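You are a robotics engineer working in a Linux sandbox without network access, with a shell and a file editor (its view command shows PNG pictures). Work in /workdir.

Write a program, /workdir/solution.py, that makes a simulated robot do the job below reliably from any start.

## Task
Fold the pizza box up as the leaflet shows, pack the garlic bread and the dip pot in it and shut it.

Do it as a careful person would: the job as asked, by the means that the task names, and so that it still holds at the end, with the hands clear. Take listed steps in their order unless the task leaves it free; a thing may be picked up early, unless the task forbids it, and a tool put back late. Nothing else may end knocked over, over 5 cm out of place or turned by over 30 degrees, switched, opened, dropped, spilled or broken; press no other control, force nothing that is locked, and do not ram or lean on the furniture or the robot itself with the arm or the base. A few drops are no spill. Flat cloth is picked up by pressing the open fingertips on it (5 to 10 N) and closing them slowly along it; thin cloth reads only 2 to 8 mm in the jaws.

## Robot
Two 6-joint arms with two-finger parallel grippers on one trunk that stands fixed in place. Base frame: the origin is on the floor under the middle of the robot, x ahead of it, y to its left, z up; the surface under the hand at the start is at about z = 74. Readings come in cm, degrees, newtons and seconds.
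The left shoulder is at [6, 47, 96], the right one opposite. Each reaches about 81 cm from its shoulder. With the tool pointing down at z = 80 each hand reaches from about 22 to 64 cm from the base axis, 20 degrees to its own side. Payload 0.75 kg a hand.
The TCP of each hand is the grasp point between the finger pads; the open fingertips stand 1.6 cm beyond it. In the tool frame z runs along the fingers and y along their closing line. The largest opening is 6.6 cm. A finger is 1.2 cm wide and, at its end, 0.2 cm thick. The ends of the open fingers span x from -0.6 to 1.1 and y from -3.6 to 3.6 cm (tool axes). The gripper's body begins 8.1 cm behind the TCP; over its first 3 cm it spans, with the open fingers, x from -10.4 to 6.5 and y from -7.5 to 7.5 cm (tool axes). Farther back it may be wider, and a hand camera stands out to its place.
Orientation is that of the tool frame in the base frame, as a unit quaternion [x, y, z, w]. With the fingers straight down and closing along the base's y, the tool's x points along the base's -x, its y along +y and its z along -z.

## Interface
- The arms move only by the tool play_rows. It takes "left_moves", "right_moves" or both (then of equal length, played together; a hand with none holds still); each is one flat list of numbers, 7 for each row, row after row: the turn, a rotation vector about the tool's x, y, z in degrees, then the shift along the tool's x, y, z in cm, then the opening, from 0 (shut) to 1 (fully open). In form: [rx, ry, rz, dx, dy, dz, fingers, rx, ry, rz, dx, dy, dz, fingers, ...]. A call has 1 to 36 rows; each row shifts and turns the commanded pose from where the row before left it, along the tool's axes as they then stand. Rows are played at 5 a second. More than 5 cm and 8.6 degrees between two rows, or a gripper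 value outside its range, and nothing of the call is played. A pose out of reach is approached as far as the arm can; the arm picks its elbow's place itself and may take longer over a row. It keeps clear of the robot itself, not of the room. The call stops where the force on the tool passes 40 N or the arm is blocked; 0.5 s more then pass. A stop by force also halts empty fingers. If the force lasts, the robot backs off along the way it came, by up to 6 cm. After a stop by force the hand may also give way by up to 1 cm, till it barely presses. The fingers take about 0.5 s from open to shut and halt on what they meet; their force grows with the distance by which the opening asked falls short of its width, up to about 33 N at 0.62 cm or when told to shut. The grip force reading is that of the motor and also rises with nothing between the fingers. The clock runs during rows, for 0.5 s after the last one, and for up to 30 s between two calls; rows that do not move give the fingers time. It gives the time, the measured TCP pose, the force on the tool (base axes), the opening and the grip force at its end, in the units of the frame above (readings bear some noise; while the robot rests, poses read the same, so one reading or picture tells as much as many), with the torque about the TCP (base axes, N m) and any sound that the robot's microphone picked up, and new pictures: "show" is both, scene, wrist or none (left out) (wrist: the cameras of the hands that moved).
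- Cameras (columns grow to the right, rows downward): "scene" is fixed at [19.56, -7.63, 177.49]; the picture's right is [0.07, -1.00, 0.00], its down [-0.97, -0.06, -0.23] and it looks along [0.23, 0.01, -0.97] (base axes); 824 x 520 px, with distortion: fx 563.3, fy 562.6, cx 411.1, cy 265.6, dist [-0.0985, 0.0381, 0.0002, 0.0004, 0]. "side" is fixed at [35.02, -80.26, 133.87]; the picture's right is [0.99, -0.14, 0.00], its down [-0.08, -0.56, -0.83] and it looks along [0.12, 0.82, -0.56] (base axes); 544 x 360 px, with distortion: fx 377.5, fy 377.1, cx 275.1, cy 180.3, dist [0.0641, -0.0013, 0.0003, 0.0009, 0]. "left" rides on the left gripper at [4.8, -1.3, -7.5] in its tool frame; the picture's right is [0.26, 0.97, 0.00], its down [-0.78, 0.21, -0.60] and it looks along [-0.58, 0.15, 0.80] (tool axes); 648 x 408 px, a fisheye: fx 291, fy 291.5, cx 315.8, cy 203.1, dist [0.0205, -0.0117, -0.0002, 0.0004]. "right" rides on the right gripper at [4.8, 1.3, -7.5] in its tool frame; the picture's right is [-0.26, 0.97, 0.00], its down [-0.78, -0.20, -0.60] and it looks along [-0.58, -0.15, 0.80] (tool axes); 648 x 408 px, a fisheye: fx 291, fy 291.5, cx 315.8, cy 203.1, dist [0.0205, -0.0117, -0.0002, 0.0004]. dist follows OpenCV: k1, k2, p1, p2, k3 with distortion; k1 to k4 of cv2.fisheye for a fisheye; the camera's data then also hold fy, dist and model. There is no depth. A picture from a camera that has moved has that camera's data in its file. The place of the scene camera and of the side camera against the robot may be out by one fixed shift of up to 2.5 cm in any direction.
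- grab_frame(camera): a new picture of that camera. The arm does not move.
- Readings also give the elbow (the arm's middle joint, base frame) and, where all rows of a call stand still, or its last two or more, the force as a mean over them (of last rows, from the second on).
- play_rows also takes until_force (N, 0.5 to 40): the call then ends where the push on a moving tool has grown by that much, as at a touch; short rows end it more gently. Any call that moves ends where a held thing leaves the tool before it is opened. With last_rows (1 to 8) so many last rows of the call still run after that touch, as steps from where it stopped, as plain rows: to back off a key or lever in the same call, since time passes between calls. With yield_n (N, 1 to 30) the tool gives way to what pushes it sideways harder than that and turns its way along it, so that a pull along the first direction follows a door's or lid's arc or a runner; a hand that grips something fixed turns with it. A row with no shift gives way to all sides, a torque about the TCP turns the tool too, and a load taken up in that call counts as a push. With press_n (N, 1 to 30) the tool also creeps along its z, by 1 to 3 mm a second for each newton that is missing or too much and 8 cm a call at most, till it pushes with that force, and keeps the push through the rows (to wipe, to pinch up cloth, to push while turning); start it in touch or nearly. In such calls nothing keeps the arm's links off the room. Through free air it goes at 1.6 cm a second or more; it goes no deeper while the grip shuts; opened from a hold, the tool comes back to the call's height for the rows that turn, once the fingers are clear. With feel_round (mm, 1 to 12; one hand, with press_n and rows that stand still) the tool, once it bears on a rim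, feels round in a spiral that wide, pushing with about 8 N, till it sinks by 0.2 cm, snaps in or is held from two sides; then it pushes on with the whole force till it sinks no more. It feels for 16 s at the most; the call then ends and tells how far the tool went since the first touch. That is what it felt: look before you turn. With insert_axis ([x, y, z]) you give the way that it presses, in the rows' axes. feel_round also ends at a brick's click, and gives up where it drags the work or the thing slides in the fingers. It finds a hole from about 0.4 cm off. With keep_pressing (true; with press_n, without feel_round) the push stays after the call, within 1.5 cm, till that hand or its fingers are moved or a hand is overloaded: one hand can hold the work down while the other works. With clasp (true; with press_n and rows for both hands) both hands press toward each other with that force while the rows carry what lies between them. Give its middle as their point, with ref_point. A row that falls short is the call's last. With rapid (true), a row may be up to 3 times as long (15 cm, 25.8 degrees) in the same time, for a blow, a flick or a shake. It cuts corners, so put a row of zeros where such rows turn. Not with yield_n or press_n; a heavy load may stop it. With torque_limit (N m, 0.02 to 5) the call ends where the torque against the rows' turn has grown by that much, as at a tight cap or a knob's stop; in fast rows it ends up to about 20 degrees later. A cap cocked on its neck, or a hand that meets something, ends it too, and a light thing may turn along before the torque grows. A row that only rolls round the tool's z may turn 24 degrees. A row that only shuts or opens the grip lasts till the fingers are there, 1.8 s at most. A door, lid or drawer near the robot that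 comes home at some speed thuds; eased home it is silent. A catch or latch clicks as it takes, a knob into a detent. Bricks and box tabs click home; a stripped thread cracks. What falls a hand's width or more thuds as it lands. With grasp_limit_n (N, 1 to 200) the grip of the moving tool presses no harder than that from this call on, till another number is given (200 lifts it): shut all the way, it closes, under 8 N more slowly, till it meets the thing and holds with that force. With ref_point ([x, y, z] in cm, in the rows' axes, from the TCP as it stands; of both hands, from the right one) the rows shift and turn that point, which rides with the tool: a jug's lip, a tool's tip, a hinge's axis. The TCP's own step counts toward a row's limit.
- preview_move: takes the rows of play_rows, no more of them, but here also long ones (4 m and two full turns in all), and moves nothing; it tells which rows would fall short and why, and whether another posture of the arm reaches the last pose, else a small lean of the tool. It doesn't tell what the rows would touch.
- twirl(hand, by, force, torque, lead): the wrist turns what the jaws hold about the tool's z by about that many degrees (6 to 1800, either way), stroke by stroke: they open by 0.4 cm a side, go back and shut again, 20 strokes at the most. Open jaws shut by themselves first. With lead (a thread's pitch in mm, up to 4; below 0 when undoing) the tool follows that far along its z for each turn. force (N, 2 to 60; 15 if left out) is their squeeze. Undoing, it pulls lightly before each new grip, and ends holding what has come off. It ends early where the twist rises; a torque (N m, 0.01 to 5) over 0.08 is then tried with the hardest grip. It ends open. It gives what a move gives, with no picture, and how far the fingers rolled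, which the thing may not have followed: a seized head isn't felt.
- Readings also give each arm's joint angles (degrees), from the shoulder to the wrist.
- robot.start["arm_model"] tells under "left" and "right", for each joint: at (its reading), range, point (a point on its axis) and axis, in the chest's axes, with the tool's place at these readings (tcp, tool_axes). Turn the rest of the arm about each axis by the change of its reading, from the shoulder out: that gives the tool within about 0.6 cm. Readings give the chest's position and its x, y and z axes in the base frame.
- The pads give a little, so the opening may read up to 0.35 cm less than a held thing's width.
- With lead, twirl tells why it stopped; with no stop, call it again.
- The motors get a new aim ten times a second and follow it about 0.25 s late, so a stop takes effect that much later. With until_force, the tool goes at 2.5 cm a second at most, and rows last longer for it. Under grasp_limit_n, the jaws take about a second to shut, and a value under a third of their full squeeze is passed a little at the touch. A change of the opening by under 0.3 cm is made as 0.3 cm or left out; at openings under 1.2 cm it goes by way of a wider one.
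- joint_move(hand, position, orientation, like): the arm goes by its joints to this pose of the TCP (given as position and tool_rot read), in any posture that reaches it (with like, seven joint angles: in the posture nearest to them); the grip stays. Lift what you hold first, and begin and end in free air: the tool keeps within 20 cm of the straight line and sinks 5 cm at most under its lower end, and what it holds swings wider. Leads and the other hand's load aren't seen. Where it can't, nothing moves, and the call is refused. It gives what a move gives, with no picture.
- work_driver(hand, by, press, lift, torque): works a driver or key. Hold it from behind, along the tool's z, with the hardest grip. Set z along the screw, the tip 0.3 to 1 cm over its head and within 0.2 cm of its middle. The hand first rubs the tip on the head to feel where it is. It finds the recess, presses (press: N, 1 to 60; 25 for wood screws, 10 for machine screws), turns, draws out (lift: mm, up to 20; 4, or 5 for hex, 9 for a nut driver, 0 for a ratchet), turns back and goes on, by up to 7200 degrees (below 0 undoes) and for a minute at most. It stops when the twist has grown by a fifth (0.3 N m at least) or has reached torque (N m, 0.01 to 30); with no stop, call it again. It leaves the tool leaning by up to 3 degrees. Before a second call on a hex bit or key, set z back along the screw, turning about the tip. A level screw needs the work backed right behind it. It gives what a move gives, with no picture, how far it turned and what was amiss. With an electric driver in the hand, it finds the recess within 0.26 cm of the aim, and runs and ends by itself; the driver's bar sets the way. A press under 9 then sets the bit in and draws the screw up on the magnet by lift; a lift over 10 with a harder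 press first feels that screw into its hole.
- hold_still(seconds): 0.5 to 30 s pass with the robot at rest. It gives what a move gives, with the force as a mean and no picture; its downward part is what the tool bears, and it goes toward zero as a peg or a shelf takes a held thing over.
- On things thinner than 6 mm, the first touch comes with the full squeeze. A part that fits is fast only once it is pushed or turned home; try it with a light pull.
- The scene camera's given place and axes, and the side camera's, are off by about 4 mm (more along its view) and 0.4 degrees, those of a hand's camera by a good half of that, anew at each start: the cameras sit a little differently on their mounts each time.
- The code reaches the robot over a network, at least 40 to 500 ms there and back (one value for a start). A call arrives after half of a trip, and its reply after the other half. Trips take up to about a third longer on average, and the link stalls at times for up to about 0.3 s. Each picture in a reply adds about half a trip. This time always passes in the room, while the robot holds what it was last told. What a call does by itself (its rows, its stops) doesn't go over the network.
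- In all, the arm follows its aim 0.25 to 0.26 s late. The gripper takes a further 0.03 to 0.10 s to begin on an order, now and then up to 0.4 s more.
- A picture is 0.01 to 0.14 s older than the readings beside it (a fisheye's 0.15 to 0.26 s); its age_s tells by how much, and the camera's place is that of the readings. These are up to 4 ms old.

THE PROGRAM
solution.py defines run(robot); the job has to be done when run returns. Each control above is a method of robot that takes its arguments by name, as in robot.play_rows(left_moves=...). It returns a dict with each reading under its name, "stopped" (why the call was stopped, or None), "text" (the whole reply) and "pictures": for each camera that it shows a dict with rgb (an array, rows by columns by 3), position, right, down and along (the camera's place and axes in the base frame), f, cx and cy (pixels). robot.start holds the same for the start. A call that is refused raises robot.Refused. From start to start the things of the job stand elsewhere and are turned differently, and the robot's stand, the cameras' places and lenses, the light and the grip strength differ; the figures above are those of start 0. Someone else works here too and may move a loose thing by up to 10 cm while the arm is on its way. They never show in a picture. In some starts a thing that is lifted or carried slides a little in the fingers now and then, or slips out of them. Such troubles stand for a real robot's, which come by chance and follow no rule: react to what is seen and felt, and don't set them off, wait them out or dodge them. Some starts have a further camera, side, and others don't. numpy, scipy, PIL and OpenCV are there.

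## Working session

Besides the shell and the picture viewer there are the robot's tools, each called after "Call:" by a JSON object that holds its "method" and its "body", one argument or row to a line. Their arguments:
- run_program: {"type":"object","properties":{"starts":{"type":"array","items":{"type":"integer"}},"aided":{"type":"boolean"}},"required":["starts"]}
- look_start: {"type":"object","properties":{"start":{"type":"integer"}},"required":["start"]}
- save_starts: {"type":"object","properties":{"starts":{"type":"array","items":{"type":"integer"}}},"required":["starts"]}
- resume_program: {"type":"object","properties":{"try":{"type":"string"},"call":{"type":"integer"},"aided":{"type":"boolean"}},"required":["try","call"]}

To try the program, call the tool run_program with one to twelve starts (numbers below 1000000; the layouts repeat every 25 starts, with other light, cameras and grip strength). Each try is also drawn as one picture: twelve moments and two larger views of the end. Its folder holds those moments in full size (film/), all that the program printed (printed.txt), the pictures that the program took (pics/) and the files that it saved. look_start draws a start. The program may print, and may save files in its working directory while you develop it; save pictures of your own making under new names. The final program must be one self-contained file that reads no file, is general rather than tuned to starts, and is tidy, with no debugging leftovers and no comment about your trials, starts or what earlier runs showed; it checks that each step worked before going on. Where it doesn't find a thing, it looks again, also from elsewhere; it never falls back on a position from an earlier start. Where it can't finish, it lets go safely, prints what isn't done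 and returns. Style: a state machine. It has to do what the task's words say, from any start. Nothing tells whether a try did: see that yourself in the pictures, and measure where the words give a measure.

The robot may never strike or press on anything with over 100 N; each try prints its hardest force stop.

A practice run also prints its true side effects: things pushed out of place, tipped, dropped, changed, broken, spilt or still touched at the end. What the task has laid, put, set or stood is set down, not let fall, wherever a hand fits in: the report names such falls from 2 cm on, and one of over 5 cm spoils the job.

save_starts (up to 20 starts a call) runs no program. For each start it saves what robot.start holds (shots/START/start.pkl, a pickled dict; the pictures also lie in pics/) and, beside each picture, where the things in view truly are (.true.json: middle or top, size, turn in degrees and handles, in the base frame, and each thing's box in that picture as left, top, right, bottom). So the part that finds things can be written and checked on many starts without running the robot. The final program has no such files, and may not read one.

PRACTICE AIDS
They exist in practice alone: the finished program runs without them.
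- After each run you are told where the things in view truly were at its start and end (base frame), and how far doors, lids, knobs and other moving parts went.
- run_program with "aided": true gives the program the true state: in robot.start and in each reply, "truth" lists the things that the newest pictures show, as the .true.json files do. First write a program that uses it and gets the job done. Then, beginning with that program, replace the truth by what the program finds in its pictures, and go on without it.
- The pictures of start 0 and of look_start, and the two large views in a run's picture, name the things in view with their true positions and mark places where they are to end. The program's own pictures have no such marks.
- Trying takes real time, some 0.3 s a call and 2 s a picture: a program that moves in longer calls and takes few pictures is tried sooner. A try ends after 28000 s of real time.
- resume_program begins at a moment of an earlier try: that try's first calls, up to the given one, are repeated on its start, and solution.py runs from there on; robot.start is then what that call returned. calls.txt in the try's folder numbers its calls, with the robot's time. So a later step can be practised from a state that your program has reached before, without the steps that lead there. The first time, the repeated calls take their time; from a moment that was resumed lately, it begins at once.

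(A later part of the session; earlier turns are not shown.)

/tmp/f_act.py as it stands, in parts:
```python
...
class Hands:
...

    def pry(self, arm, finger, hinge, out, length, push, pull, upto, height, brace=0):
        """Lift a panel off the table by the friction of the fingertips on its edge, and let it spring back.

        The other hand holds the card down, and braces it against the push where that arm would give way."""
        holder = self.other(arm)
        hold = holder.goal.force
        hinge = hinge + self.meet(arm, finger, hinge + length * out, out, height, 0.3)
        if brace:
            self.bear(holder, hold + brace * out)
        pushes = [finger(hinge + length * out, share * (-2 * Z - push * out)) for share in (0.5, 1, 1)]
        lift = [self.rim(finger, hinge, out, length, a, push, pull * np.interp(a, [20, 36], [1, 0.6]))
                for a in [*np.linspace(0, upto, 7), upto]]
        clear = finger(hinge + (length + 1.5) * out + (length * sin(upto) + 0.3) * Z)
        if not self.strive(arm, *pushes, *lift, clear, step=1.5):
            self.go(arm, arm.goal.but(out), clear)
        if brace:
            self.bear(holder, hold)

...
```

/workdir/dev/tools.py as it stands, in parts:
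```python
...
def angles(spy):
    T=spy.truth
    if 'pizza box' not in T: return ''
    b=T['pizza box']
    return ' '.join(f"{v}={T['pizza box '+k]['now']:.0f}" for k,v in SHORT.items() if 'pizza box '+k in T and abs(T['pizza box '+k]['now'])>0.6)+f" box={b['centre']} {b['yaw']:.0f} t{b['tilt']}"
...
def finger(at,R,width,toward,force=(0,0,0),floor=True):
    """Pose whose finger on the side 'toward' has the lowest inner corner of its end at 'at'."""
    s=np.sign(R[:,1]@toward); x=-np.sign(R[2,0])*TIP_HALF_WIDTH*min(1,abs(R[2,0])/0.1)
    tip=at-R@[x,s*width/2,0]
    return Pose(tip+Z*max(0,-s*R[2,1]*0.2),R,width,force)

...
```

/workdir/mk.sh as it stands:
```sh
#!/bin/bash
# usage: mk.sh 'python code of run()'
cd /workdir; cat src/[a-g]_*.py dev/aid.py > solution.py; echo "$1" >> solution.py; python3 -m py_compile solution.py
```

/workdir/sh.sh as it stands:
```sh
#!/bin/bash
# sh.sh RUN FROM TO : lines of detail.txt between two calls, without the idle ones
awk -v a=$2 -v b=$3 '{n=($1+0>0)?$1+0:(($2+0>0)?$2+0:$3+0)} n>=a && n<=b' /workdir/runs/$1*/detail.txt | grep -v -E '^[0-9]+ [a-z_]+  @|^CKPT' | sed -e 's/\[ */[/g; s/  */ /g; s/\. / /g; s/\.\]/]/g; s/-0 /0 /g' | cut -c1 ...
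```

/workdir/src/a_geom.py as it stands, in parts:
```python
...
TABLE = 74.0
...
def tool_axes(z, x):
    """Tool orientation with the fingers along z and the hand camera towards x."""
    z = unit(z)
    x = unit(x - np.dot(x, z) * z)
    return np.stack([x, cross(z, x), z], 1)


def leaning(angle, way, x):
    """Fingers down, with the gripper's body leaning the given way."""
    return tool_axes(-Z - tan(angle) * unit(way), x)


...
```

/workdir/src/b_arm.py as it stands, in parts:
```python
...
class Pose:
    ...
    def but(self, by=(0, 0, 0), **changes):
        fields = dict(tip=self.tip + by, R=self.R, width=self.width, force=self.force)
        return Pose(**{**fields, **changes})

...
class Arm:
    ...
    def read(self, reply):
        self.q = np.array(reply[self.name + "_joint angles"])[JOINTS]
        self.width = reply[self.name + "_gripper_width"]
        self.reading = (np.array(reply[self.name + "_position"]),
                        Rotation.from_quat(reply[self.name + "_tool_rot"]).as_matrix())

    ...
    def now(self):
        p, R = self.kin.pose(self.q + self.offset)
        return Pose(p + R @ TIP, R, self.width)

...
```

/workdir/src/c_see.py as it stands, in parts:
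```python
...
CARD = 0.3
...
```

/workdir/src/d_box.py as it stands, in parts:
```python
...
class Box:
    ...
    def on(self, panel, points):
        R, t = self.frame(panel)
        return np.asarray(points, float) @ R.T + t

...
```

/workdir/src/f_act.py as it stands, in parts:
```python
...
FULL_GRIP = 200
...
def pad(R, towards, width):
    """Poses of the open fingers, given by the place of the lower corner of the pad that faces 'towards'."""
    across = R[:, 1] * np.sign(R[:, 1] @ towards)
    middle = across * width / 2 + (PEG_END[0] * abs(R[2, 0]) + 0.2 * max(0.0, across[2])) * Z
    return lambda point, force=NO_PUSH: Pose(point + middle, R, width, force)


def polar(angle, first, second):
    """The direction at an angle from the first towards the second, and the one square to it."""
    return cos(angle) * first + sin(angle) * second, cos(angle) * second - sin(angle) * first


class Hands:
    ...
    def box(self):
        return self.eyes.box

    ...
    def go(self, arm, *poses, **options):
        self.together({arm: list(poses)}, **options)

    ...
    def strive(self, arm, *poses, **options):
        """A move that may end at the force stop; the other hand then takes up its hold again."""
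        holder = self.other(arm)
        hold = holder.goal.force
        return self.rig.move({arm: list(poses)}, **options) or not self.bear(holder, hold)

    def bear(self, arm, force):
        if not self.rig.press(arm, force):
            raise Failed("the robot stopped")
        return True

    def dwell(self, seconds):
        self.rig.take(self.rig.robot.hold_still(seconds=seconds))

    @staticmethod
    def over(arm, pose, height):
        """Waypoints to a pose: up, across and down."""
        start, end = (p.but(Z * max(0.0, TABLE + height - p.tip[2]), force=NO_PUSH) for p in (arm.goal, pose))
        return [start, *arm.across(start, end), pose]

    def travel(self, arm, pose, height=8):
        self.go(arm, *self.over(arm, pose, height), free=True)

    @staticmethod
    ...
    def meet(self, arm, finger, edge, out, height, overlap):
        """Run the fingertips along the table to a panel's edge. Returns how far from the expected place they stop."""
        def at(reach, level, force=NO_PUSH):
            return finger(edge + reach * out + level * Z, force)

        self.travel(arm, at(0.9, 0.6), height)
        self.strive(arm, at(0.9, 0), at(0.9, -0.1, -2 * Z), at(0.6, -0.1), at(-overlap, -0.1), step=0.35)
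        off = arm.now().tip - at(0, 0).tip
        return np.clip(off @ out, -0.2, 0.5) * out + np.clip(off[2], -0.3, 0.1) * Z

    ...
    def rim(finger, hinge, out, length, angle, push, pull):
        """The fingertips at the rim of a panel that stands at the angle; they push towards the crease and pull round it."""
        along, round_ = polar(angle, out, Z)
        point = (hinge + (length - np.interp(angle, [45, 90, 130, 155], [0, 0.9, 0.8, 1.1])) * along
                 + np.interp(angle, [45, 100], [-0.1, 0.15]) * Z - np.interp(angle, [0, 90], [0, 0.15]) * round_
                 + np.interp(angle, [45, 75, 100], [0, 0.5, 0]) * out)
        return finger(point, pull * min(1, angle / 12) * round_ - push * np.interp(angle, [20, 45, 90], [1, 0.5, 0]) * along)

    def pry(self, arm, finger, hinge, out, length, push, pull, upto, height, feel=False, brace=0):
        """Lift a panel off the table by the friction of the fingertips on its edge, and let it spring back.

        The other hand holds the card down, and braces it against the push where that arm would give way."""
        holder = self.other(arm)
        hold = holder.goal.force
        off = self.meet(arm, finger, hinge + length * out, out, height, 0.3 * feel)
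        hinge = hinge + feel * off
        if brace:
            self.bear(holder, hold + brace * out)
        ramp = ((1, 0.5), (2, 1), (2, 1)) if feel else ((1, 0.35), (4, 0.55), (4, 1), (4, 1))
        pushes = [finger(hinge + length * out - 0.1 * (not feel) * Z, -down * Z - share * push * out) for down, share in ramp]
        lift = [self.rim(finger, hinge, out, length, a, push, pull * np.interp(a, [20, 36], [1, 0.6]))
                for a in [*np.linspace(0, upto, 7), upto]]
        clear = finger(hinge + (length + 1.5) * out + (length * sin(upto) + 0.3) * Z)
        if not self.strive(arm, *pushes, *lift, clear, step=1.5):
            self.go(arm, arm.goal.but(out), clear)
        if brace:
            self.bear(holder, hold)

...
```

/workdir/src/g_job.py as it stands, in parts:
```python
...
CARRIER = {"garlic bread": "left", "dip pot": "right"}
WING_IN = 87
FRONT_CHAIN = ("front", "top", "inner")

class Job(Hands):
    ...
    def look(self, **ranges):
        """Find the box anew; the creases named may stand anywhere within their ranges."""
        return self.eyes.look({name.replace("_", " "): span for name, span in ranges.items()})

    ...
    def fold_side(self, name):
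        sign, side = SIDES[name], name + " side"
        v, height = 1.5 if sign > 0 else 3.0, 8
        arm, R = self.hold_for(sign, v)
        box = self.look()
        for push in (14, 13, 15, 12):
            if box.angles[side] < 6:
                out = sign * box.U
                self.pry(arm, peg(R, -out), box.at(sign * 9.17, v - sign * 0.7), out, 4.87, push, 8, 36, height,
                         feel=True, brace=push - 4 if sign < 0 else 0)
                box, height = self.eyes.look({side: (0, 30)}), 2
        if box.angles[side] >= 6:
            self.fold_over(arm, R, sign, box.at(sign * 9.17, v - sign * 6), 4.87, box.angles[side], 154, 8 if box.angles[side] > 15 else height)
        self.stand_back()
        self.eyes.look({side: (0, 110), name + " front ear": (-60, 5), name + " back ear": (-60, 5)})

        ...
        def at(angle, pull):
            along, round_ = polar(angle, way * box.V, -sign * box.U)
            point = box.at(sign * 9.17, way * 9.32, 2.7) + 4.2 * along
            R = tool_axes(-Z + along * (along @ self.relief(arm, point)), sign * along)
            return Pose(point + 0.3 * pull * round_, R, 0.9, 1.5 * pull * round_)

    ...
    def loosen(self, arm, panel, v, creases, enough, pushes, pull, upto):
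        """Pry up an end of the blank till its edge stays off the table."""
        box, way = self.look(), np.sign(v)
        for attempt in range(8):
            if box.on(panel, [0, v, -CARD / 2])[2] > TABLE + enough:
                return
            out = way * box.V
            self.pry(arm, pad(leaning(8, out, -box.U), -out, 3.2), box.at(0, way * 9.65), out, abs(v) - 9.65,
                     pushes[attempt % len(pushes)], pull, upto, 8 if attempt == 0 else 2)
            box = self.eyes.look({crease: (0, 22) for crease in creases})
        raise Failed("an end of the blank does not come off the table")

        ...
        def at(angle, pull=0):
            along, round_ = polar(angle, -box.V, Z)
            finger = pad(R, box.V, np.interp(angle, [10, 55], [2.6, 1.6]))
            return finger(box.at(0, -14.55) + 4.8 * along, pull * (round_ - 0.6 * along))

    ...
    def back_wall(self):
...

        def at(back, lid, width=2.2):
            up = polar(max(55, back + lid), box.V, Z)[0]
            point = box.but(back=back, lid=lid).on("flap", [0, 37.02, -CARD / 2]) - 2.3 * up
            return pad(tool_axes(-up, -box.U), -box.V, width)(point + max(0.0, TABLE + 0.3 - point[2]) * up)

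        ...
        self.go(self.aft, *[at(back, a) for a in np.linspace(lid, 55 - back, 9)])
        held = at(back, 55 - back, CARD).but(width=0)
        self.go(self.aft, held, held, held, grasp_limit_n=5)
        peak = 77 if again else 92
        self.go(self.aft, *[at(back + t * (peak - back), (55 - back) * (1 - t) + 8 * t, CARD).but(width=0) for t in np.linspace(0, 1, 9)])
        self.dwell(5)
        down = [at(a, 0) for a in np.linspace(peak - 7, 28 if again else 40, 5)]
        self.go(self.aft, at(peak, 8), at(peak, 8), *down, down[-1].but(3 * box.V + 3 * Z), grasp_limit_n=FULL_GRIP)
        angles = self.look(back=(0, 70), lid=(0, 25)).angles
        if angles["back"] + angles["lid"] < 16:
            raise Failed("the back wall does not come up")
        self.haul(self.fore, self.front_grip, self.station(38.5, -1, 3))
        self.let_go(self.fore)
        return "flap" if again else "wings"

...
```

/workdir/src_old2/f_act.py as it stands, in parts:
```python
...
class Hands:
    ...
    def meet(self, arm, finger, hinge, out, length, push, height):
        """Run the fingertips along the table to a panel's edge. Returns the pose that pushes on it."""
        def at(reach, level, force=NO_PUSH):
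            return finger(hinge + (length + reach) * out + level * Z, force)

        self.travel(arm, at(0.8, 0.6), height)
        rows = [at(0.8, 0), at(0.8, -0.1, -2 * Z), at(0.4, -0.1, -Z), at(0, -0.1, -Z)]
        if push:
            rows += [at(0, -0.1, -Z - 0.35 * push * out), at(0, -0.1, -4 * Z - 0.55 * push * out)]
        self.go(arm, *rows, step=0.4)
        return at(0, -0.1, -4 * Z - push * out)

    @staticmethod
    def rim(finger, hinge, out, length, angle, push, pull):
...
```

Call:
{"method": "run_program", "body": {
  "starts": [2,5,6],
  "aided": true
}}

```text
start 2: the program ran to its end; ended at 986 s after 566 calls; force stops 0; side effects: none; picture: runs/107_start2/film.png
truly, at the start (base frame, cm): pizza box middle [45.0, 5.6, 74.1], turned 171.0 degrees; garlic bread middle [62.2, 31.6, 75.2], turned -174.0 degrees; pizza box inside top [45.0, 5.4, 74.3], turned 171.0 degrees; dip pot middle [26.2, -38.0, 75.1], turned 29.0 degrees; pizza box right lid wing middle [30.9, -16.6, 74.1], turned to 0.0 degrees (shut 90.0, open 0.0); pizza box right back ear middle [31.8, -4.6, 74.1], turned to 0.0 degrees (shut 90.0, open 0.0); pizza box lid middle [41.5, -17.9, 74.1], turned to 0.0 degrees (shut 90.0, open 0.0); pizza box back wall middle [43.2, -6.4, 74.1], turned to -0.0 degrees (shut 90.0, open 0.0); pizza box right side middle [33.5, 7.3, 74.1], turned to 0.0 degrees (shut 90.0, open 0.0); pizza box lid flap middle [39.8, -28.9, 74.1], turned to 0.0 degrees (shut 90.0, open 0.0); pizza box left lid wing middle [51.9, -19.8, 74.1], turned to 0.0 degrees (shut 90.0, open 0.0); pizza box left back ear middle [54.7, -8.1, 74.1], turned to 0.0 degrees (shut 90.0, open 0.0)
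truly, at the end (base frame, cm): pizza box middle [38.9, 0.9, 74.1], turned 176.0 degrees; pizza box inside top [38.9, 0.7, 74.3], turned 176.0 degrees; pizza box wall top middle [39.6, 10.2, 79.0], turned to 92.4 degrees (shut 90.0, open 0.0); pizza box front wall middle [39.6, 10.5, 76.6], turned to 89.4 degrees (shut 90.0, open 0.0); pizza box inner wall middle [39.6, 9.8, 76.6], turned to 87.0 degrees (shut 90.0, open 0.0); pizza box lid flap middle [39.5, 9.4, 76.4], turned to 85.0 degrees (shut 90.0, open 0.0); pizza box back wall middle [38.2, -8.9, 76.6], turned to 87.6 degrees (shut 90.0, open 0.0); pizza box right side middle [29.8, 1.5, 76.6], turned to 90.4 degrees (shut 90.0, open 0.0); pizza box right lid wing middle [30.5, 1.0, 76.8], turned to 99.4 degrees (shut 90.0, open 0.0); pizza box lid middle [38.9, 0.2, 78.7], turned to 94.5 degrees (shut 90.0, open 0.0); pizza box left side middle [48.1, 0.2, 76.6], turned to 89.6 degrees (shut 90.0, open 0.0)
truly, parts that move: pizza box right lid wing turns from 90 (shut) to 0 (open) degrees: 0 at the start, 0 to 169.5 on the way, 99.4 at the end; pizza box right back ear turns from 90 (shut) to 0 (open) degrees: 0 at the start, -43.8 to 146.1 on the way, 89.5 at the end; pizza box lid turns from 90 (shut) to 0 (open) degrees: 0 at the start, -0.3 to 94.5 on the way, 94.5 at the end; pizza box back wall turns from 90 (shut) to 0 (open) degrees: -0 at the start, -1 to 90.5 on the way, 87.6 at the end; pizza box right side turns from 90 (shut) to 0 (open) degrees: 0 at the start, 0 to 151.8 on the way, 90.4 at the end; pizza box lid flap turns from 90 (shut) to 0 (open) degrees: 0 at the start, -1.3 to 113 on the way, 85 at the end; pizza box left lid wing turns from 90 (shut) to 0 (open) degrees: 0 at the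 start, 0 to 172 on the way, 101.7 at the end; pizza box left back ear turns from 90 (shut) to 0 (open) degrees: 0 at the start, -70.5 to 150.5 on the way, 90 at the end
position 46 43,9,192 42,9,193 40,9,195 40,8,196 | 
sides 75 p1 p10 S p0 p0 S | ns=89 nfe=-25 nbe=-18 fs=91 ffe=-36 fbe=-36
ears 149 F F F F | nfe=84 nbe=86 ffe=84 fbe=82
hook 225 p0 p2 p8 S | front=10 top=69
front_wall 288  | front=89 top=84 inner=95 nfe=90 ffe=90
back_wall 332 p4 | back=31 lid=12 fbe=89
wings 360 F F | back=0 lid=3 nw=51 fw=49
crease_wings 408 S S | top=91 inner=88 nw=100 fw=102
back_wall 452  | back=21
flap 473 F | back=15 flap=56
pack 489  | 
shut 527  | back=88 lid=94 flap=85

start 5: the program crashed; ended at 811 s after 554 calls; force stops 15, the hardest at 49 N; side effects: none; picture: runs/107_start5/film.png
truly, at the start (base frame, cm): pizza box middle [42.5, -5.0, 74.1], turned 6.0 degrees; garlic bread middle [26.4, 41.8, 75.2], turned -103.0 degrees; pizza box inside top [42.5, -4.9, 74.3], turned 6.0 degrees; dip pot middle [34.5, -33.7, 75.1], turned 76.0 degrees; pizza box left front ear middle [32.3, -18.4, 74.1], turned to -0.0 degrees (shut 90.0, open 0.0); pizza box left side middle [31.0, -6.2, 74.1], turned to 0.0 degrees (shut 90.0, open 0.0); pizza box left back ear middle [29.8, 5.8, 74.1], turned to 0.0 degrees (shut 90.0, open 0.0); pizza box left lid wing middle [29.5, 17.8, 74.1], turned to 0.0 degrees (shut 90.0, open 0.0); pizza box back wall middle [41.3, 7.0, 74.1], turned to -0.0 degrees (shut 90.0, open 0.0); pizza box front wall middle [43.8, -17.1, 74.1], turned to -0.0 degrees (shut 90.0, open 0.0); pizza box lid middle [40.1, 18.6, 74.1], turned to 0.0 degrees (shut 90.0, open 0.0); pizza box wall top middle [44.1, -19.9, 74.1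], turned to -0.0 degrees (shut 90.0, open 0.0); pizza box inner wall middle [44.4, -22.6, 74.1], turned to 0.0 degrees (shut 90.0, open 0.0); pizza box right lid wing middle [50.6, 20.0, 74.1], turned to 0.0 degrees (shut 90.0, open 0.0); pizza box right back ear middle [52.8, 8.2, 74.1], turned to 0.0 degrees (shut 90.0, open 0.0); pizza box lid flap middle [39.0, 29.7, 74.1], turned to 0.0 degrees (shut 90.0, open 0.0)
truly, at the end (base frame, cm): pizza box middle [38.1, -0.6, 74.2], turned 4.0 degrees; garlic bread middle [56.4, 48.9, 75.2], turned 0.0 degrees; pizza box inside top [38.0, -0.4, 74.3], turned 4.0 degrees; dip pot middle [56.6, -49.1, 75.1], turned 59.0 degrees; pizza box left lid wing middle [25.9, 21.5, 78.7], turned to 12.7 degrees (shut 90.0, open 0.0); pizza box right side middle [47.2, 0.0, 76.6], turned to 89.0 degrees (shut 90.0, open 0.0); pizza box right back ear middle [43.9, 10.0, 76.6], turned to 71.7 degrees (shut 90.0, open 0.0); pizza box back wall middle [37.2, 11.5, 74.2], turned to -0.0 degrees (shut 90.0, open 0.0); pizza box left back ear middle [31.0, 8.4, 76.6], turned to 85.9 degrees (shut 90.0, open 0.0); pizza box left side middle [28.9, -1.2, 76.6], turned to 89.9 degrees (shut 90.0, open 0.0); pizza box inner wall middle [38.7, -9.5, 76.7], turned to 93.2 degrees (shut 90.0, open 0.0); pizza box lid flap middle [35.7, 32.1, 83.0], turned to 0.3 degrees (shut 90.0, open 0.0); pizza box wall top middle [38.7, -9.9, 79.1], turned to 85.9 degrees (shut 90.0, open 0.0); pizza box lid middle [36.5, 22.2, 78.2], turned to 25.9 degrees (shut 90.0, open 0.0); pizza box right lid wing middle [46.5, 22.5, 79.5], turned to 46.3 degrees (shut 90.0, open 0.0); leaflet middle [74.9, 11.0, 87.3], turned -98.0 degrees
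truly, parts that move: pizza box left front ear turns from 90 (shut) to 0 (open) degrees: -0 at the start, -39.7 to 145.2 on the way, 89.6 at the end; pizza box left side turns from 90 (shut) to 0 (open) degrees: 0 at the start, 0 to 149.4 on the way, 89.9 at the end; pizza box left back ear turns from 90 (shut) to 0 (open) degrees: 0 at the start, -34.5 to 147.1 on the way, 85.9 at the end; pizza box left lid wing turns from 90 (shut) to 0 (open) degrees: 0 at the start, 0 to 21 on the way, 12.7 at the end; pizza box back wall turns from 90 (shut) to 0 (open) degrees: -0 at the start, -2.9 to 10.7 on the way, -0 at the end; pizza box front wall turns from 90 (shut) to 0 (open) degrees: -0 at the start, -0 to 90.6 on the way, 89.4 at the end; pizza box lid turns from 90 (shut) to 0 (open) degrees: 0 at the start, -0.3 to 43.6 on the way, 25.9 at the end; pizza box wall top turns from 90 (shut) to 0 (open) degrees: -0 at the start, -0.8 to 114.3 on the way, 85.9 at the end
olution.py", line 1284, in fork_wing
    last = self.fork(self.aft, at, box.angles[name + " wing"], 105, up, box.height() + 4, 2)
  File "solution.py", line 1584, in g
    try: return getattr(Job,name)(s,*a,**k)
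                ~~~~~~~~~~~~~~~~~^^^^^^^^^^
  File "solution.py", line 939, in fork
    self.go(arm, first.but(width=5), first.but(width=2.5), first, first,
    ~~~~~~~^^^^^^^^^^^^^^^^^^^^^^^^^^^^^^^^^^^^^^^^^^^^^^^^^^^^^^^^^^^^^
            *[at(a, 1) for a in np.linspace(start + 5, upto, int((upto - start) / 10))], step=1.3)
            ^^^^^^^^^^^^^^^^^^^^^^^^^^^^^^^^^^^^^^^^^^^^^^^^^^^^^^^^^^^^^^^^^^^^^^^^^^^^^^^^^^^^^^
  File "solution.py", line 776, in go
    self.together({arm: list(poses)}, **options)
    ~~~~~~~~~~~~~^^^^^^^^^^^^^^^^^^^^^^^^^^^^^^^
  File "solution.py", line 1564, in together
    try: Job.together(s,paths,**k)
         ~~~~~~~~~~~~^^^^^^^^^^^^^
  File "solution.py", line 779, in together
    if not self.rig.move(paths, **options):
           ~~~~~~~~~~~~~^^^^^^^^^^^^^^^^^^
  File "solution.py", line 267, in move
    return self.play(plans, free, options, carrying)
           ~~~~~~~~~^^^^^^^^^^^^^^^^^^^^^^^^^^^^^^^^
  File "solution.py", line 298, in play
    raise Failed("a pose is out of reach")
<run_path>.Failed: a pose is out of reach

During handling of the above exception, another exception occurred:

Traceback (most recent call last):
  File "solution.py", line 1592, in run
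    fresh(robot).run()
    ~~~~~~~~~~~~~~~~^^
  File "solution.py", line 1470, in run
    self.recover()
    ~~~~~~~~~~~~^^
  File "solution.py", line 1458, in recover
    self.together({arm: [arm.goal.but(-6 * arm.goal.R[:, 2])] for arm in arms})
    ~~~~~~~~~~~~~^^^^^^^^^^^^^^^^^^^^^^^^^^^^^^^^^^^^^^^^^^^^^^^^^^^^^^^^^^^^^^
  File "solution.py", line 1564, in together
    try: Job.together(s,paths,**k)
         ~~~~~~~~~~~~^^^^^^^^^^^^^
  File "solution.py", line 779, in together
    if not self.rig.move(paths, **options):
           ~~~~~~~~~~~~~^^^^^^^^^^^^^^^^^^
  File "solution.py", line 267, in move
    return self.play(plans, free, options, carrying)
           ~~~~~~~~~^^^^^^^^^^^^^^^^^^^^^^^^^^^^^^^^
  File "solution.py", line 298, in play
    raise Failed("a pose is out of reach")
<run_path>.Failed: a pose is out of reach

start 6: the program crashed; ended at 611 s after 407 calls; force stops 1, the hardest at 40 N; side effects: none; picture: runs/107_start6/film.png
truly, at the start (base frame, cm): pizza box middle [43.7, 0.7, 74.1], turned 6.0 degrees; garlic bread middle [54.4, 47.5, 75.2], turned 93.0 degrees; pizza box inside top [43.7, 0.8, 74.3], turned 6.0 degrees; dip pot middle [60.4, -33.3, 75.1], turned -86.0 degrees; pizza box left back ear middle [30.9, 11.4, 74.1], turned to 0.0 degrees (shut 90.0, open 0.0); pizza box left lid wing middle [30.6, 23.4, 74.1], turned to 0.0 degrees (shut 90.0, open 0.0); pizza box back wall middle [42.4, 12.7, 74.1], turned to -0.0 degrees (shut 90.0, open 0.0); pizza box lid middle [41.2, 24.2, 74.1], turned to 0.0 degrees (shut 90.0, open 0.0); pizza box left side middle [32.2, -0.6, 74.1], turned to 0.0 degrees (shut 90.0, open 0.0); pizza box lid flap middle [40.0, 35.3, 74.1], turned to 0.0 degrees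 (shut 90.0, open 0.0); pizza box right back ear middle [54.0, 13.9, 74.1], turned to 0.0 degrees (shut 90.0, open 0.0); pizza box right lid wing middle [51.7, 25.7, 74.1], turned to 0.0 degrees (shut 90.0, open 0.0); pizza box right side middle [55.3, 1.9, 74.1], turned to 0.0 degrees (shut 90.0, open 0.0); pizza box left front ear middle [33.5, -12.8, 74.1], turned to -0.0 degrees (shut 90.0, open 0.0); pizza box front wall middle [45.0, -11.4, 74.1], turned to -0.0 degrees (shut 90.0, open 0.0)
truly, at the end (base frame, cm): pizza box middle [37.8, -0.4, 74.1], turned 3.0 degrees; garlic bread middle [56.7, 49.1, 75.2], turned -179.0 degrees; pizza box inside top [37.8, -0.2, 74.3], turned 3.0 degrees; dip pot middle [56.7, -48.9, 75.1], turned -90.0 degrees; pizza box left lid wing middle [26.0, 22.1, 78.2], turned to 11.7 degrees (shut 90.0, open 0.0); pizza box right side middle [47.0, 0.1, 76.6], turned to 88.9 degrees (shut 90.0, open 0.0); pizza box left back ear middle [30.9, 8.8, 76.6], turned to 83.7 degrees (shut 90.0, open 0.0); pizza box left side middle [28.6, -0.9, 76.6], turned to 90.0 degrees (shut 90.0, open 0.0); pizza box back wall middle [37.1, 11.7, 74.1], turned to -0.0 degrees (shut 90.0, open 0.0); pizza box right back ear middle [43.8, 10.2, 76.6], turned to 69.8 degrees (shut 90.0, open 0.0); pizza box inner wall middle [38.3, -9.4, 76.7], turned to 94.9 degrees (shut 90.0, open 0.0); pizza box lid flap middle [36.0, 32.8, 82.0], turned to 0.6 degrees (shut 90.0, open 0.0); pizza box wall top middle [38.3, -9.8, 79.1], turned to 84.2 degrees (shut 90.0, open 0.0); pizza box front wall middle [38.3, -10.1, 76.6], turned to 89.4 degrees (shut 90.0, open 0.0); pizza box lid middle [36.5, 22.6, 77.7], turned to 22.8 degrees (shut 90.0, open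 0.0); pizza box right lid wing middle [46.6, 22.9, 79.1], turned to 46.5 degrees (shut 90.0, open 0.0)
truly, parts that move: pizza box left back ear turns from 90 (shut) to 0 (open) degrees: 0 at the start, -27.9 to 144.9 on the way, 83.7 at the end; pizza box left lid wing turns from 90 (shut) to 0 (open) degrees: 0 at the start, 0 to 25.6 on the way, 11.7 at the end; pizza box back wall turns from 90 (shut) to 0 (open) degrees: -0 at the start, -2.2 to 10.2 on the way, -0 at the end; pizza box lid turns from 90 (shut) to 0 (open) degrees: 0 at the start, 0 to 43.5 on the way, 22.8 at the end; pizza box left side turns from 90 (shut) to 0 (open) degrees: 0 at the start, 0 to 147.3 on the way, 90 at the end; pizza box lid flap turns from 90 (shut) to 0 (open) degrees: 0 at the start, 0 to 2.2 on the way, 0.6 at the end; pizza box right back ear turns from 90 (shut) to 0 (open) degrees: 0 at the start, -69.2 to 145.5 on the way, 69.8 at the end; pizza box right lid wing turns from 90 (shut) to 0 (open) degrees: 0 at the start, 0 to 87.2 on the way, 46.5 at the end
olution.py", line 1284, in fork_wing
    last = self.fork(self.aft, at, box.angles[name + " wing"], 105, up, box.height() + 4, 2)
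  File "solution.py", line 1584, in g
    try: return getattr(Job,name)(s,*a,**k)
                ~~~~~~~~~~~~~~~~~^^^^^^^^^^
  File "solution.py", line 939, in fork
    self.go(arm, first.but(width=5), first.but(width=2.5), first, first,
    ~~~~~~~^^^^^^^^^^^^^^^^^^^^^^^^^^^^^^^^^^^^^^^^^^^^^^^^^^^^^^^^^^^^^
            *[at(a, 1) for a in np.linspace(start + 5, upto, int((upto - start) / 10))], step=1.3)
            ^^^^^^^^^^^^^^^^^^^^^^^^^^^^^^^^^^^^^^^^^^^^^^^^^^^^^^^^^^^^^^^^^^^^^^^^^^^^^^^^^^^^^^
  File "solution.py", line 776, in go
    self.together({arm: list(poses)}, **options)
    ~~~~~~~~~~~~~^^^^^^^^^^^^^^^^^^^^^^^^^^^^^^^
  File "solution.py", line 1564, in together
    try: Job.together(s,paths,**k)
         ~~~~~~~~~~~~^^^^^^^^^^^^^
  File "solution.py", line 779, in together
    if not self.rig.move(paths, **options):
           ~~~~~~~~~~~~~^^^^^^^^^^^^^^^^^^
  File "solution.py", line 267, in move
    return self.play(plans, free, options, carrying)
           ~~~~~~~~~^^^^^^^^^^^^^^^^^^^^^^^^^^^^^^^^
  File "solution.py", line 298, in play
    raise Failed("a pose is out of reach")
<run_path>.Failed: a pose is out of reach

During handling of the above exception, another exception occurred:

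Traceback (most recent call last):
  File "solution.py", line 1592, in run
    fresh(robot).run()
    ~~~~~~~~~~~~~~~~^^
  File "solution.py", line 1470, in run
    self.recover()
    ~~~~~~~~~~~~^^
  File "solution.py", line 1458, in recover
    self.together({arm: [arm.goal.but(-6 * arm.goal.R[:, 2])] for arm in arms})
    ~~~~~~~~~~~~~^^^^^^^^^^^^^^^^^^^^^^^^^^^^^^^^^^^^^^^^^^^^^^^^^^^^^^^^^^^^^^
  File "solution.py", line 1564, in together
    try: Job.together(s,paths,**k)
         ~~~~~~~~~~~~^^^^^^^^^^^^^
  File "solution.py", line 779, in together
    if not self.rig.move(paths, **options):
           ~~~~~~~~~~~~~^^^^^^^^^^^^^^^^^^
  File "solution.py", line 267, in move
    return self.play(plans, free, options, carrying)
           ~~~~~~~~~^^^^^^^^^^^^^^^^^^^^^^^^^^^^^^^^
  File "solution.py", line 298, in play
    raise Failed("a pose is out of reach")
<run_path>.Failed: a pose is out of reach
```

```bash
cd /workdir && cat runs/107_start5/printed.txt | head -20; cat runs/107_start6/printed.txt | head -14; n=$(grep '^back_wall' runs/107_start6/printed.txt | head -1 | cut -d' ' -f2); ./sh.sh 107_start6 $n 410; grep -c STOP runs/107_start5/detail.txt; grep STOP runs/107_start5/detail.txt | cut -c1-90
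```

```text
position 42 42,-9,-14 40,-9,-16 40,-8,-18 | 
sides 65 p4 p14 S p0 p0 S | ns=88 nfe=-20 nbe=-7 fs=92 ffe=-38 fbe=-38
ears 138 F F F F | nfe=85 nbe=86 ffe=84 fbe=70
hook 213 p1 p8 S | front=10 top=66
front_wall 273  | front=90 top=83 inner=96 ffe=90
back_wall 313 ! p0 p1 ! p1 ! p1 ! p1 ! p1 ! p1 ! p1 | 
back_wall: an end of the blank does not come off the table
back_wall 397 p0 p1 ! p1 ! ! p1 ! ! p1 ! p1 ! p1 ! p1 | 
back_wall: an end of the blank does not come off the table
back_wall 481 p1 p1 p3 | lid=25
wings 524 F F | nw=21 fw=46
wings: a pose is out of reach
Traceback (most recent call last):
  File "solution.py", line 1466, in run
    state = getattr(self, state)()
  File "solution.py", line 1576, in state
    try: return getattr(Job,name)(s)
                ~~~~~~~~~~~~~~~~~^^^
  File "solution.py", line 1246, in wings
    self.fork_wing(name)
position 48 43,-7,-13 41,-8,-15 41,-8,-15 40,-8,-16 40,-8,-16 | 
sides 83 p3 p13 S p0 p0 S | ns=86 nfe=-14 nbe=-8 fs=90 ffe=-34 fbe=-34
ears 157 F F F F | nfe=85 nbe=84 ffe=84 fbe=69
hook 232 p1 p1 p7 S | front=9 top=66
front_wall 298  | front=90 top=82 inner=97 ffe=90
back_wall 335 ! p1 p4 | lid=17
wings 372 F F | lid=23 nw=26 fw=46
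wings: a pose is out of reach
Traceback (most recent call last):
  File "solution.py", line 1466, in run
    state = getattr(self, state)()
  File "solution.py", line 1576, in state
    try: return getattr(Job,name)(s)
                ~~~~~~~~~~~~~~~~~^^^
337 stand r[0 0 -0] F20 d52p38 @34.7,3.6,-0
 STOP 344 stopped in row 6 (left hand): the force on the tool passed its limit at 40 N (the readings are from after the 
345 meet l[0 0 0] F3 d29p30 w3.2 r[0 0 -0] F12 d52p38 @34.7,3.6,-0
346 pry l[0.2 -0.2 0.3] F14 d33p59 w3.2 r[0 -0.1 0 ] F12 d52p38 @34.8,3.5,-0
352 meet l[0.2 0.5 0.2] F28 d30p29 w3.3 r[0 -0.1 -0.1] F12 d52p38 @34.8,3.5,-0
353 pry l[0.2 -0.2 0.2] F14 d33p59 w3.2 r[0 -0.1 0 ] F13 d52p38 lid=4 @34.8,3.4,-1
359 back_wall l[0.3 0.2 0.3] F10 d33p58 w2.2 back=10 lid=43 flap=2 @34.8,3.4,-1
360 back_wall l[0 0 0] F4 d33p58 w0.3 @34.8,3.4,-1
 STOP 361 stopped in row 9 (left hand): the held thing left the tool; the commanded pose is now the measured one
362 back_wall l[0.2 0.3 0.8] F24 d56p102 w0.0 back=0 lid=19 fbe=70 @34.8,3.4,-0
364 back_wall l[0.2 -0.2 0.7] F9 d34p68 w2.2 flap=1 @34.8,3.4,-0
370 haul r[0.1 0.2 0.7] F4 d47p42 w1.0 top=84 @34.6,3.7,-0
372 let_go r[0.1 0.4 0.6] F9 d47p52 w3.0 inner=95 back=-2 lid=17 @38.4,-0.2,3
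378 stand r[-0.1 0 0 ] F17 d53p43 back=0 @38.4,-0.2,3
 STOP 385 stopped in row 16 (left hand): the held thing left the tool; the commanded pose is now the measured one
 STOP 386 stopped in row 2 (left hand): the held thing left the tool; the commanded pose is now the measured one
 STOP 387 stopped in row 2 (left hand): the held thing left the tool; the commanded pose is now the measured one
 STOP 388 stopped in row 2 (left hand): the held thing left the tool; the commanded pose is now the measured one
 STOP 389 stopped in row 2 (left hand): the held thing left the tool; the commanded pose is now the measured one
 STOP 390 stopped in row 2 (left hand): the held thing left the tool; the commanded pose is now the measured one
391 fork l[0.4 0.5 0.2] F11 d36p47 w0.7 lid=15 fw=86 @38.2,0.0,4
393 fork l[0 -0.1 0 ] F16 d44p72 w2.2 lid=18 fw=47 @38.2,0.0,4
394 fork_wing l[0.3 -0.2 0.5] F18 d44p77 w2.2 @38.2,0.0,4
 STOP 405 stopped in row 16 (left hand): the held thing left the tool; the commanded pose is now the measured one
 TEXT 405 left hand out of reach, approached as far as the arm can: row 16 (row 16: the arm would meet the robot's body; short by 0.3 cm and 6.0 degrees)
405 fork l[0 0 0] F2 d17p69 w0.7 lid=23 nw=26 @38.3,-0.1,3
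406 recover l[0.1 0 0 ] F10 d17p69 w5.0 r[0 0 -0] F5 d53p43 nw=12 @38.3,-0.1,3
407 recover l[0 0 0] F5 d17p69 w5.0 r[0 0 0] F23 d53p43 @38.2,-0.3,3
18
   STOP 323 stopped in row 4 (left hand): the force on the tool passed its limit at 41 N (
   STOP 339 stopped in row 3 (left hand): the force on the tool passed its limit at 40 N (
   STOP 348 stopped in row 4 (left hand): the force on the tool passed its limit at 43 N (
   STOP 357 stopped in row 4 (left hand): the force on the tool passed its limit at 40 N (
   STOP 366 stopped in row 4 (left hand): the force on the tool passed its limit at 40 N (
   STOP 375 stopped in row 5 (left hand): the force on the tool passed its limit at 40 N (
   STOP 384 stopped in row 3 (left hand): the force on the tool passed its limit at 40 N (
   STOP 421 stopped in row 3 (left hand): the force on the tool passed its limit at 40 N (
   STOP 429 stopped in row 4 (left hand): the force on the tool passed its limit at 48 N (
   STOP 431 stopped in row 3 (left hand): the force on the tool passed its limit at 49 N (
   STOP 439 stopped in row 6 (left hand): the force on the tool passed its limit at 42 N (
   STOP 441 stopped in row 3 (left hand): the force on the tool passed its limit at 40 N (
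   STOP 450 stopped in row 3 (left hand): the force on the tool passed its limit at 40 N (
   STOP 459 stopped in row 4 (left hand): the force on the tool passed its limit at 41 N (
   STOP 468 stopped in row 6 (left hand): the force on the tool passed its limit at 40 N (
   STOP 513 stopped in row 10 (left hand): the held thing left the tool; the commanded pos
   STOP 537 stopped in row 15 (left hand): the held thing left the tool; the commanded pos
   STOP 552 stopped in row 16 (left hand): the held thing left the tool; the commanded pos
```

```bash
cd /workdir && ./sh.sh 107_start5 313 360; grep -n cal runs/107_start5/detail.txt; ./sh.sh 107_start5 481 520; ./sh.sh 107_start2 225 270
```

```text
315 stand r[0.1 0.1 0 ] F20 d52p38 @34.6,3.9,0
322 meet l[0 0.7 0.2] F34 d29p28 w3.4 r[0.1 0 0 ] F18 d52p38 @34.6,3.9,0
 STOP 323 stopped in row 4 (left hand): the force on the tool passed its limit at 41 N (the readings are from after the 
324 pry l[0 -0.2 0 ] F4 d29p28 w3.5 r[0 0 0.1] F10 d53p38 @34.6,3.9,0
325 pry l[0.2 0 0.3] F11 d33p58 w3.2 @34.6,3.9,0
331 meet l[0.1 0.7 0.2] F28 d29p28 w3.4 r[0 0 0.1] F10 d53p38 @34.6,3.9,0
332 pry l[0.1 -0.2 0.3] F16 d33p58 w3.2 r[-0.1 -0.1 0 ] F11 d52p39 @34.6,3.8,0
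338 meet l[-0.1 0.8 0.2] F36 d29p28 w3.4 r[0.1 -0.2 0 ] F10 d52p39 @34.6,3.8,0
 STOP 339 stopped in row 3 (left hand): the force on the tool passed its limit at 40 N (the readings are from after the 
340 pry l[0 -0.1 0 ] F4 d29p29 w3.5 r[0.1 -0.1 -0.1] F12 d53p39 @34.6,3.8,0
341 pry l[0.1 0 0.2] F11 d32p58 w3.2 @34.6,3.8,0
347 meet l[0 0.8 0.2] F35 d29p28 w3.4 r[0.1 -0.1 0 ] F11 d53p39 @34.6,3.8,0
 STOP 348 stopped in row 4 (left hand): the force on the tool passed its limit at 43 N (the readings are from after the 
349 pry l[0 -0.2 0 ] F4 d29p28 w3.6 r[-0.1 -0.1 -0.1] F11 d53p39 @34.6,3.7,0
350 pry l[0.2 0.1 0.2] F11 d32p58 w3.2 @34.6,3.7,0
356 meet l[0.2 0.8 0.2] F35 d29p28 w3.4 r[-0.1 -0.1 -0.1] F11 d53p39 @34.6,3.7,0
 STOP 357 stopped in row 4 (left hand): the force on the tool passed its limit at 40 N (the readings are from after the 
358 pry l[0 -0.2 0.1] F4 d29p28 w3.5 r[0 -0.2 0 ] F11 d53p40 @34.6,3.7,0
359 pry l[0.1 0 0.2] F11 d33p58 w3.2 @34.6,3.7,0
2:cal 0.9231722428748451 [0.3 0.1] [ 0.8 -0.4  0.2 -1.9 -0.8 -1.4] [-1.2 -0.3  0.1  3.   0.2  3.5]
483 stand r[0.4 -0.4 0 ] F19 d51p36 @35.1,2.3,0
490 meet l[0.8 0.3 0.5] F13 d31p29 w3.2 r[0 -0.1 -0.1] F24 d51p36 @35.1,2.3,0
491 pry l[0.3 -0.1 0.9] F16 d33p58 w3.2 r[0 -0.2 0 ] F22 d51p36 @35.1,2.2,0
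497 meet l[0.6 0.2 0.2] F13 d31p29 w3.2 r[0 -0.2 0 ] F21 d51p36 @35.1,2.2,0
498 pry l[0.2 0 0.7] F16 d33p59 w3.2 r[0 -0.3 0 ] F21 d51p36 @35.1,2.1,-0
504 meet l[0.6 0.3 0.2] F13 d31p29 w3.2 r[0 -0.3 0 ] F21 d51p36 @35.1,2.0,-0
505 pry l[0.2 -0.1 0.6] F16 d34p59 w3.2 r[0.1 -0.4 0 ] F21 d51p36 lid=3 @35.2,1.9,-0
511 back_wall l[0.7 0.3 0.8] F12 d34p56 w2.2 back=11 lid=44 flap=2 @35.2,1.9,-1
512 back_wall l[-0.1 0.1 -0.2] F7 d33p56 w0.2 @35.2,1.9,-1
 STOP 513 stopped in row 10 (left hand): the held thing left the tool; the commanded pose is now the measured one
514 back_wall l[0.2 -0.1 -1.7] F18 d58p105 w0.0 back=0 lid=28 fbe=72 @35.3,1.7,-1
516 back_wall l[0 -0.1 0.4] F11 d33p66 w2.2 flap=0 @35.3,1.8,-1
227 haul r[-0.1 0.1 -0.3] F18 d51p49 w0.2 @33.8,-3.9,189
229 let_go r[0.1 0 0.3] F9 d51p50 w3.0 @35.5,-2.4,180
235 stand r[0.2 0.1 0.2] F14 d46p32 @35.5,-2.4,180
242 meet l[0.1 -0.7 0.1] F30 d41p37 w3.4 r[0 0.1 -0.1] F21 d46p32 @35.5,-2.4,180
243 pry l[-0.2 0.1 -0.1] F18 d40p45 w3.2 r[0 0.1 -0.1] F22 d46p32 @35.5,-2.4,180
249 meet l[0.1 -0.2 0.1] F20 d41p37 w3.3 r[0 0.1 -0.1] F21 d46p32 @35.5,-2.4,180
250 pry l[0.1 0.1 0.1] F18 d40p45 w3.2 r[0 0.2 -0.1] F22 d46p32 front=2 @35.5,-2.5,180
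256 meet l[0 -0.5 0.1] F25 d41p37 w3.3 r[0 0.2 -0.1] F21 d46p32 @35.5,-2.5,180
257 pry l[-0.2 0.1 0 ] F18 d40p46 w3.2 r[0 0.2 -0.1] F22 d46p32 front=8 @35.5,-2.5,180
263 bend_top l[0.1 0 0 ] F15 d37p37 w2.6 @35.5,-2.5,180
265 stand r[0.1 -0.3 0.4] F19 d54p34 front=2 top=2 inner=2 @35.1,-3.0,180
```

```bash
cd /workdir && python3 - <<'E'
p='src/f_act.py'; s=open(p).read()
old=s[s.index('        self.travel(arm, at(0.9, 0.6), height)'):s.index('    @staticmethod\n    def rim(')]
new='''        self.travel(arm, at(0.8, 0.6), height)
        self.strive(arm, at(0.8, 0), at(0.8, -0.12, -2 * Z), step=0.35)
        floor = np.clip((arm.now().tip - at(0.8, 0).tip)[2], -0.3, 0.25)
        self.strive(arm, at(0.6, floor - 0.02), at(-overlap, floor - 0.02), step=0.35)
        off = arm.now().tip - at(0, 0).tip
        return np.clip(off @ out, -0.2, 0.5) * out + min(floor, off[2]) * Z

'''
s=s.replace(old,new)
old=s[s.index('        off = self.meet(arm, finger, hinge + length * out, out, height, 0.3 * feel)'):s.index('        lift = [self.rim(')]
new='''        hinge = hinge + self.meet(arm, finger, hinge + length * out, out, height, 0.3)
        if brace:
            self.bear(holder, hold + brace * out)
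        pushes = [finger(hinge + length * out, share * (-2 * Z - push * out)) for share in (0.5, 1, 1)]
'''
s=s.replace(old,new).replace('upto, height, feel=False, brace=0)','upto, height, brace=0)')
open(p,'w').write(s)
p='src/g_job.py'; s=open(p).read()
s=s.replace('feel=True, brace=','brace=').replace('pad(leaning(8, out, -box.U), -out, 3.2)','pad(leaning(PAD_TILT, out, -box.U), -out, 3.2)').replace('WING_IN = 87','WING_IN = 87\nPAD_TILT = 14')
old=s[s.index('        def at(back, lid, width=2.2):'):s.index('        angles = self.look(back=(0, 70), lid=(0, 25)).angles')]
new='''        def at(back, lid, width=2.2, pull=0):
            up = polar(np.clip(back + lid, 55, 106), box.V, Z)[0]
            point = box.but(back=back, lid=lid).on("flap", [0, 37.02, -CARD / 2]) - 2.3 * up
            point = point + max(0.0, TABLE + 0.3 - point[2]) * up
            return pad(tool_axes(-up, -box.U), -box.V, max(width, CARD))(point, pull * up).but(width=width)

        # The lid's crease may give before the back wall's, so the flap is drawn taut for the rest of the way.
        back, lid = box.angles["back"], box.angles["lid"]
        self.travel(self.aft, at(back, lid).but(2.5 * box.V), 2)
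        self.go(self.aft, *[at(back, a) for a in np.linspace(lid, 55 - back, 9)])
        self.go(self.aft, *[at(back, 55 - back, 0)] * 3, grasp_limit_n=16)
        peak = 72 if again else 84
        self.go(self.aft, *[at(back + t * (peak - back), (55 - back) * (1 - t) + 32 * t, 0, min(4, 16 * t)) for t in np.linspace(0, 1, 9)])
        self.dwell(5)
        down = [at(0.6 * a, 0.4 * a) for a in np.linspace(peak + 22, 26 if again else 36, 6)]
        self.go(self.aft, at(peak, 30), at(peak, 30), *down, down[-1].but(3 * box.V + 3 * Z), grasp_limit_n=FULL_GRIP)
'''
s=s.replace(old,new).replace('self.look(back=(0, 70), lid=(0, 25)).angles','self.look(back=(0, 70), lid=(0, 35)).angles').replace('if angles["back"] + angles["lid"] < 16:','if angles["back"] < 8 or angles["back"] + angles["lid"] < 25:')
open(p,'w').write(s)
E
./mk.sh 'def run(robot):
 global PICS; PICS=False
 j=load(robot,"107_start5","back_wall"); j.stop_at="pack"; j.run("back_wall")'
```

```text
(no output)
```

Call:
{"method": "resume_program", "body": {
  "try": "runs/107_start5",
  "call": 313,
  "aided": true
}}

```text
start 5: the program ran to its end; ended at 590 s after 32 calls; force stops 1, the hardest at 40 N; side effects: none; picture: runs/108_start5/film.png
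truly, at the start (base frame, cm): pizza box middle [42.5, -5.0, 74.1], turned 6.0 degrees; garlic bread middle [26.4, 41.8, 75.2], turned -103.0 degrees; pizza box inside top [42.5, -4.9, 74.3], turned 6.0 degrees; dip pot middle [34.5, -33.7, 75.1], turned 76.0 degrees; pizza box left front ear middle [32.3, -18.4, 74.1], turned to -0.0 degrees (shut 90.0, open 0.0); pizza box left side middle [31.0, -6.2, 74.1], turned to 0.0 degrees (shut 90.0, open 0.0); pizza box left back ear middle [29.8, 5.8, 74.1], turned to 0.0 degrees (shut 90.0, open 0.0); pizza box left lid wing middle [29.5, 17.8, 74.1], turned to 0.0 degrees (shut 90.0, open 0.0); pizza box back wall middle [41.3, 7.0, 74.1], turned to -0.0 degrees (shut 90.0, open 0.0); pizza box front wall middle [43.8, -17.1, 74.1], turned to -0.0 degrees (shut 90.0, open 0.0); pizza box lid middle [40.1, 18.6, 74.1], turned to 0.0 degrees (shut 90.0, open 0.0); pizza box wall top middle [44.1, -19.9, 74.1], turned to -0.0 degrees (shut 90.0, open 0.0); pizza box inner wall middle [44.4, -22.6, 74.1], turned to 0.0 degrees (shut 90.0, open 0.0); pizza box right lid wing middle [50.6, 20.0, 74.1], turned to 0.0 degrees (shut 90.0, open 0.0); pizza box right back ear middle [52.8, 8.2, 74.1], turned to 0.0 degrees (shut 90.0, open 0.0); pizza box lid flap middle [39.0, 29.7, 74.1], turned to 0.0 degrees (shut 90.0, open 0.0)
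truly, at the end (base frame, cm): pizza box middle [34.6, -10.6, 74.2], turned 0.0 degrees; garlic bread middle [56.4, 48.9, 75.2], turned 0.0 degrees; pizza box inside top [34.6, -10.4, 74.3], turned 0.0 degrees; dip pot middle [56.6, -49.1, 75.1], turned 59.0 degrees; pizza box wall top middle [34.5, -19.9, 79.1], turned to 81.5 degrees (shut 90.0, open 0.0); pizza box lid flap middle [34.6, 21.0, 85.2], turned to -0.2 degrees (shut 90.0, open 0.0); pizza box left front ear middle [28.3, -19.9, 76.6], turned to 89.6 degrees (shut 90.0, open 0.0); pizza box front wall middle [34.5, -20.3, 76.6], turned to 89.5 degrees (shut 90.0, open 0.0); pizza box inner wall middle [34.5, -19.5, 76.7], turned to 97.6 degrees (shut 90.0, open 0.0); pizza box left side middle [25.4, -10.5, 76.6], turned to 89.9 degrees (shut 90.0, open 0.0); pizza box lid middle [34.6, 11.7, 79.1], turned to 33.1 degrees (shut 90.0, open 0.0); pizza box right side middle [43.8, -10.6, 76.6], turned to 88.7 degrees (shut 90.0, open 0.0); pizza box left lid wing middle [24.0, 12.0, 79.3], turned to 0.1 degrees (shut 90.0, open 0.0); pizza box right lid wing middle [45.2, 11.9, 79.3], turned to 0.1 degrees (shut 90.0, open 0.0); pizza box left back ear middle [28.2, -1.0, 76.6], turned to 85.8 degrees (shut 90.0, open 0.0); pizza box right back ear middle [41.2, -0.4, 76.7], turned to 72.5 degrees (shut 90.0, open 0.0)
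truly, parts that move: pizza box left front ear turns from 90 (shut) to 0 (open) degrees: -0 at the start, -39.7 to 145.2 on the way, 89.6 at the end; pizza box left side turns from 90 (shut) to 0 (open) degrees: 0 at the start, 0 to 149.4 on the way, 89.9 at the end; pizza box left back ear turns from 90 (shut) to 0 (open) degrees: 0 at the start, -34.5 to 147.1 on the way, 85.8 at the end; pizza box left lid wing turns from 90 (shut) to 0 (open) degrees: 0 at the start, 0 to 0.1 on the way, 0.1 at the end; pizza box back wall turns from 90 (shut) to 0 (open) degrees: -0 at the start, -2 to 10.6 on the way, -0.1 at the end; pizza box front wall turns from 90 (shut) to 0 (open) degrees: -0 at the start, -0 to 90.6 on the way, 89.5 at the end; pizza box lid turns from 90 (shut) to 0 (open) degrees: 0 at the start, 0 to 84.5 on the way, 33.1 at the end; pizza box wall top turns from 90 (shut) to 0 (open) degrees: -0 at the start, -0.8 to 114.3 on the way, 81.5 at the end
back_wall 313 p3 | back=7 lid=84 flap=9
back_wall: the robot stopped
back_wall 327  | lid=55 flap=-2
back_wall: the left hand does not reach [35.4  1.2 98.2]
back_wall 336  | back=2
back_wall: the left hand does not reach [35.4  1.  98.3]
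```

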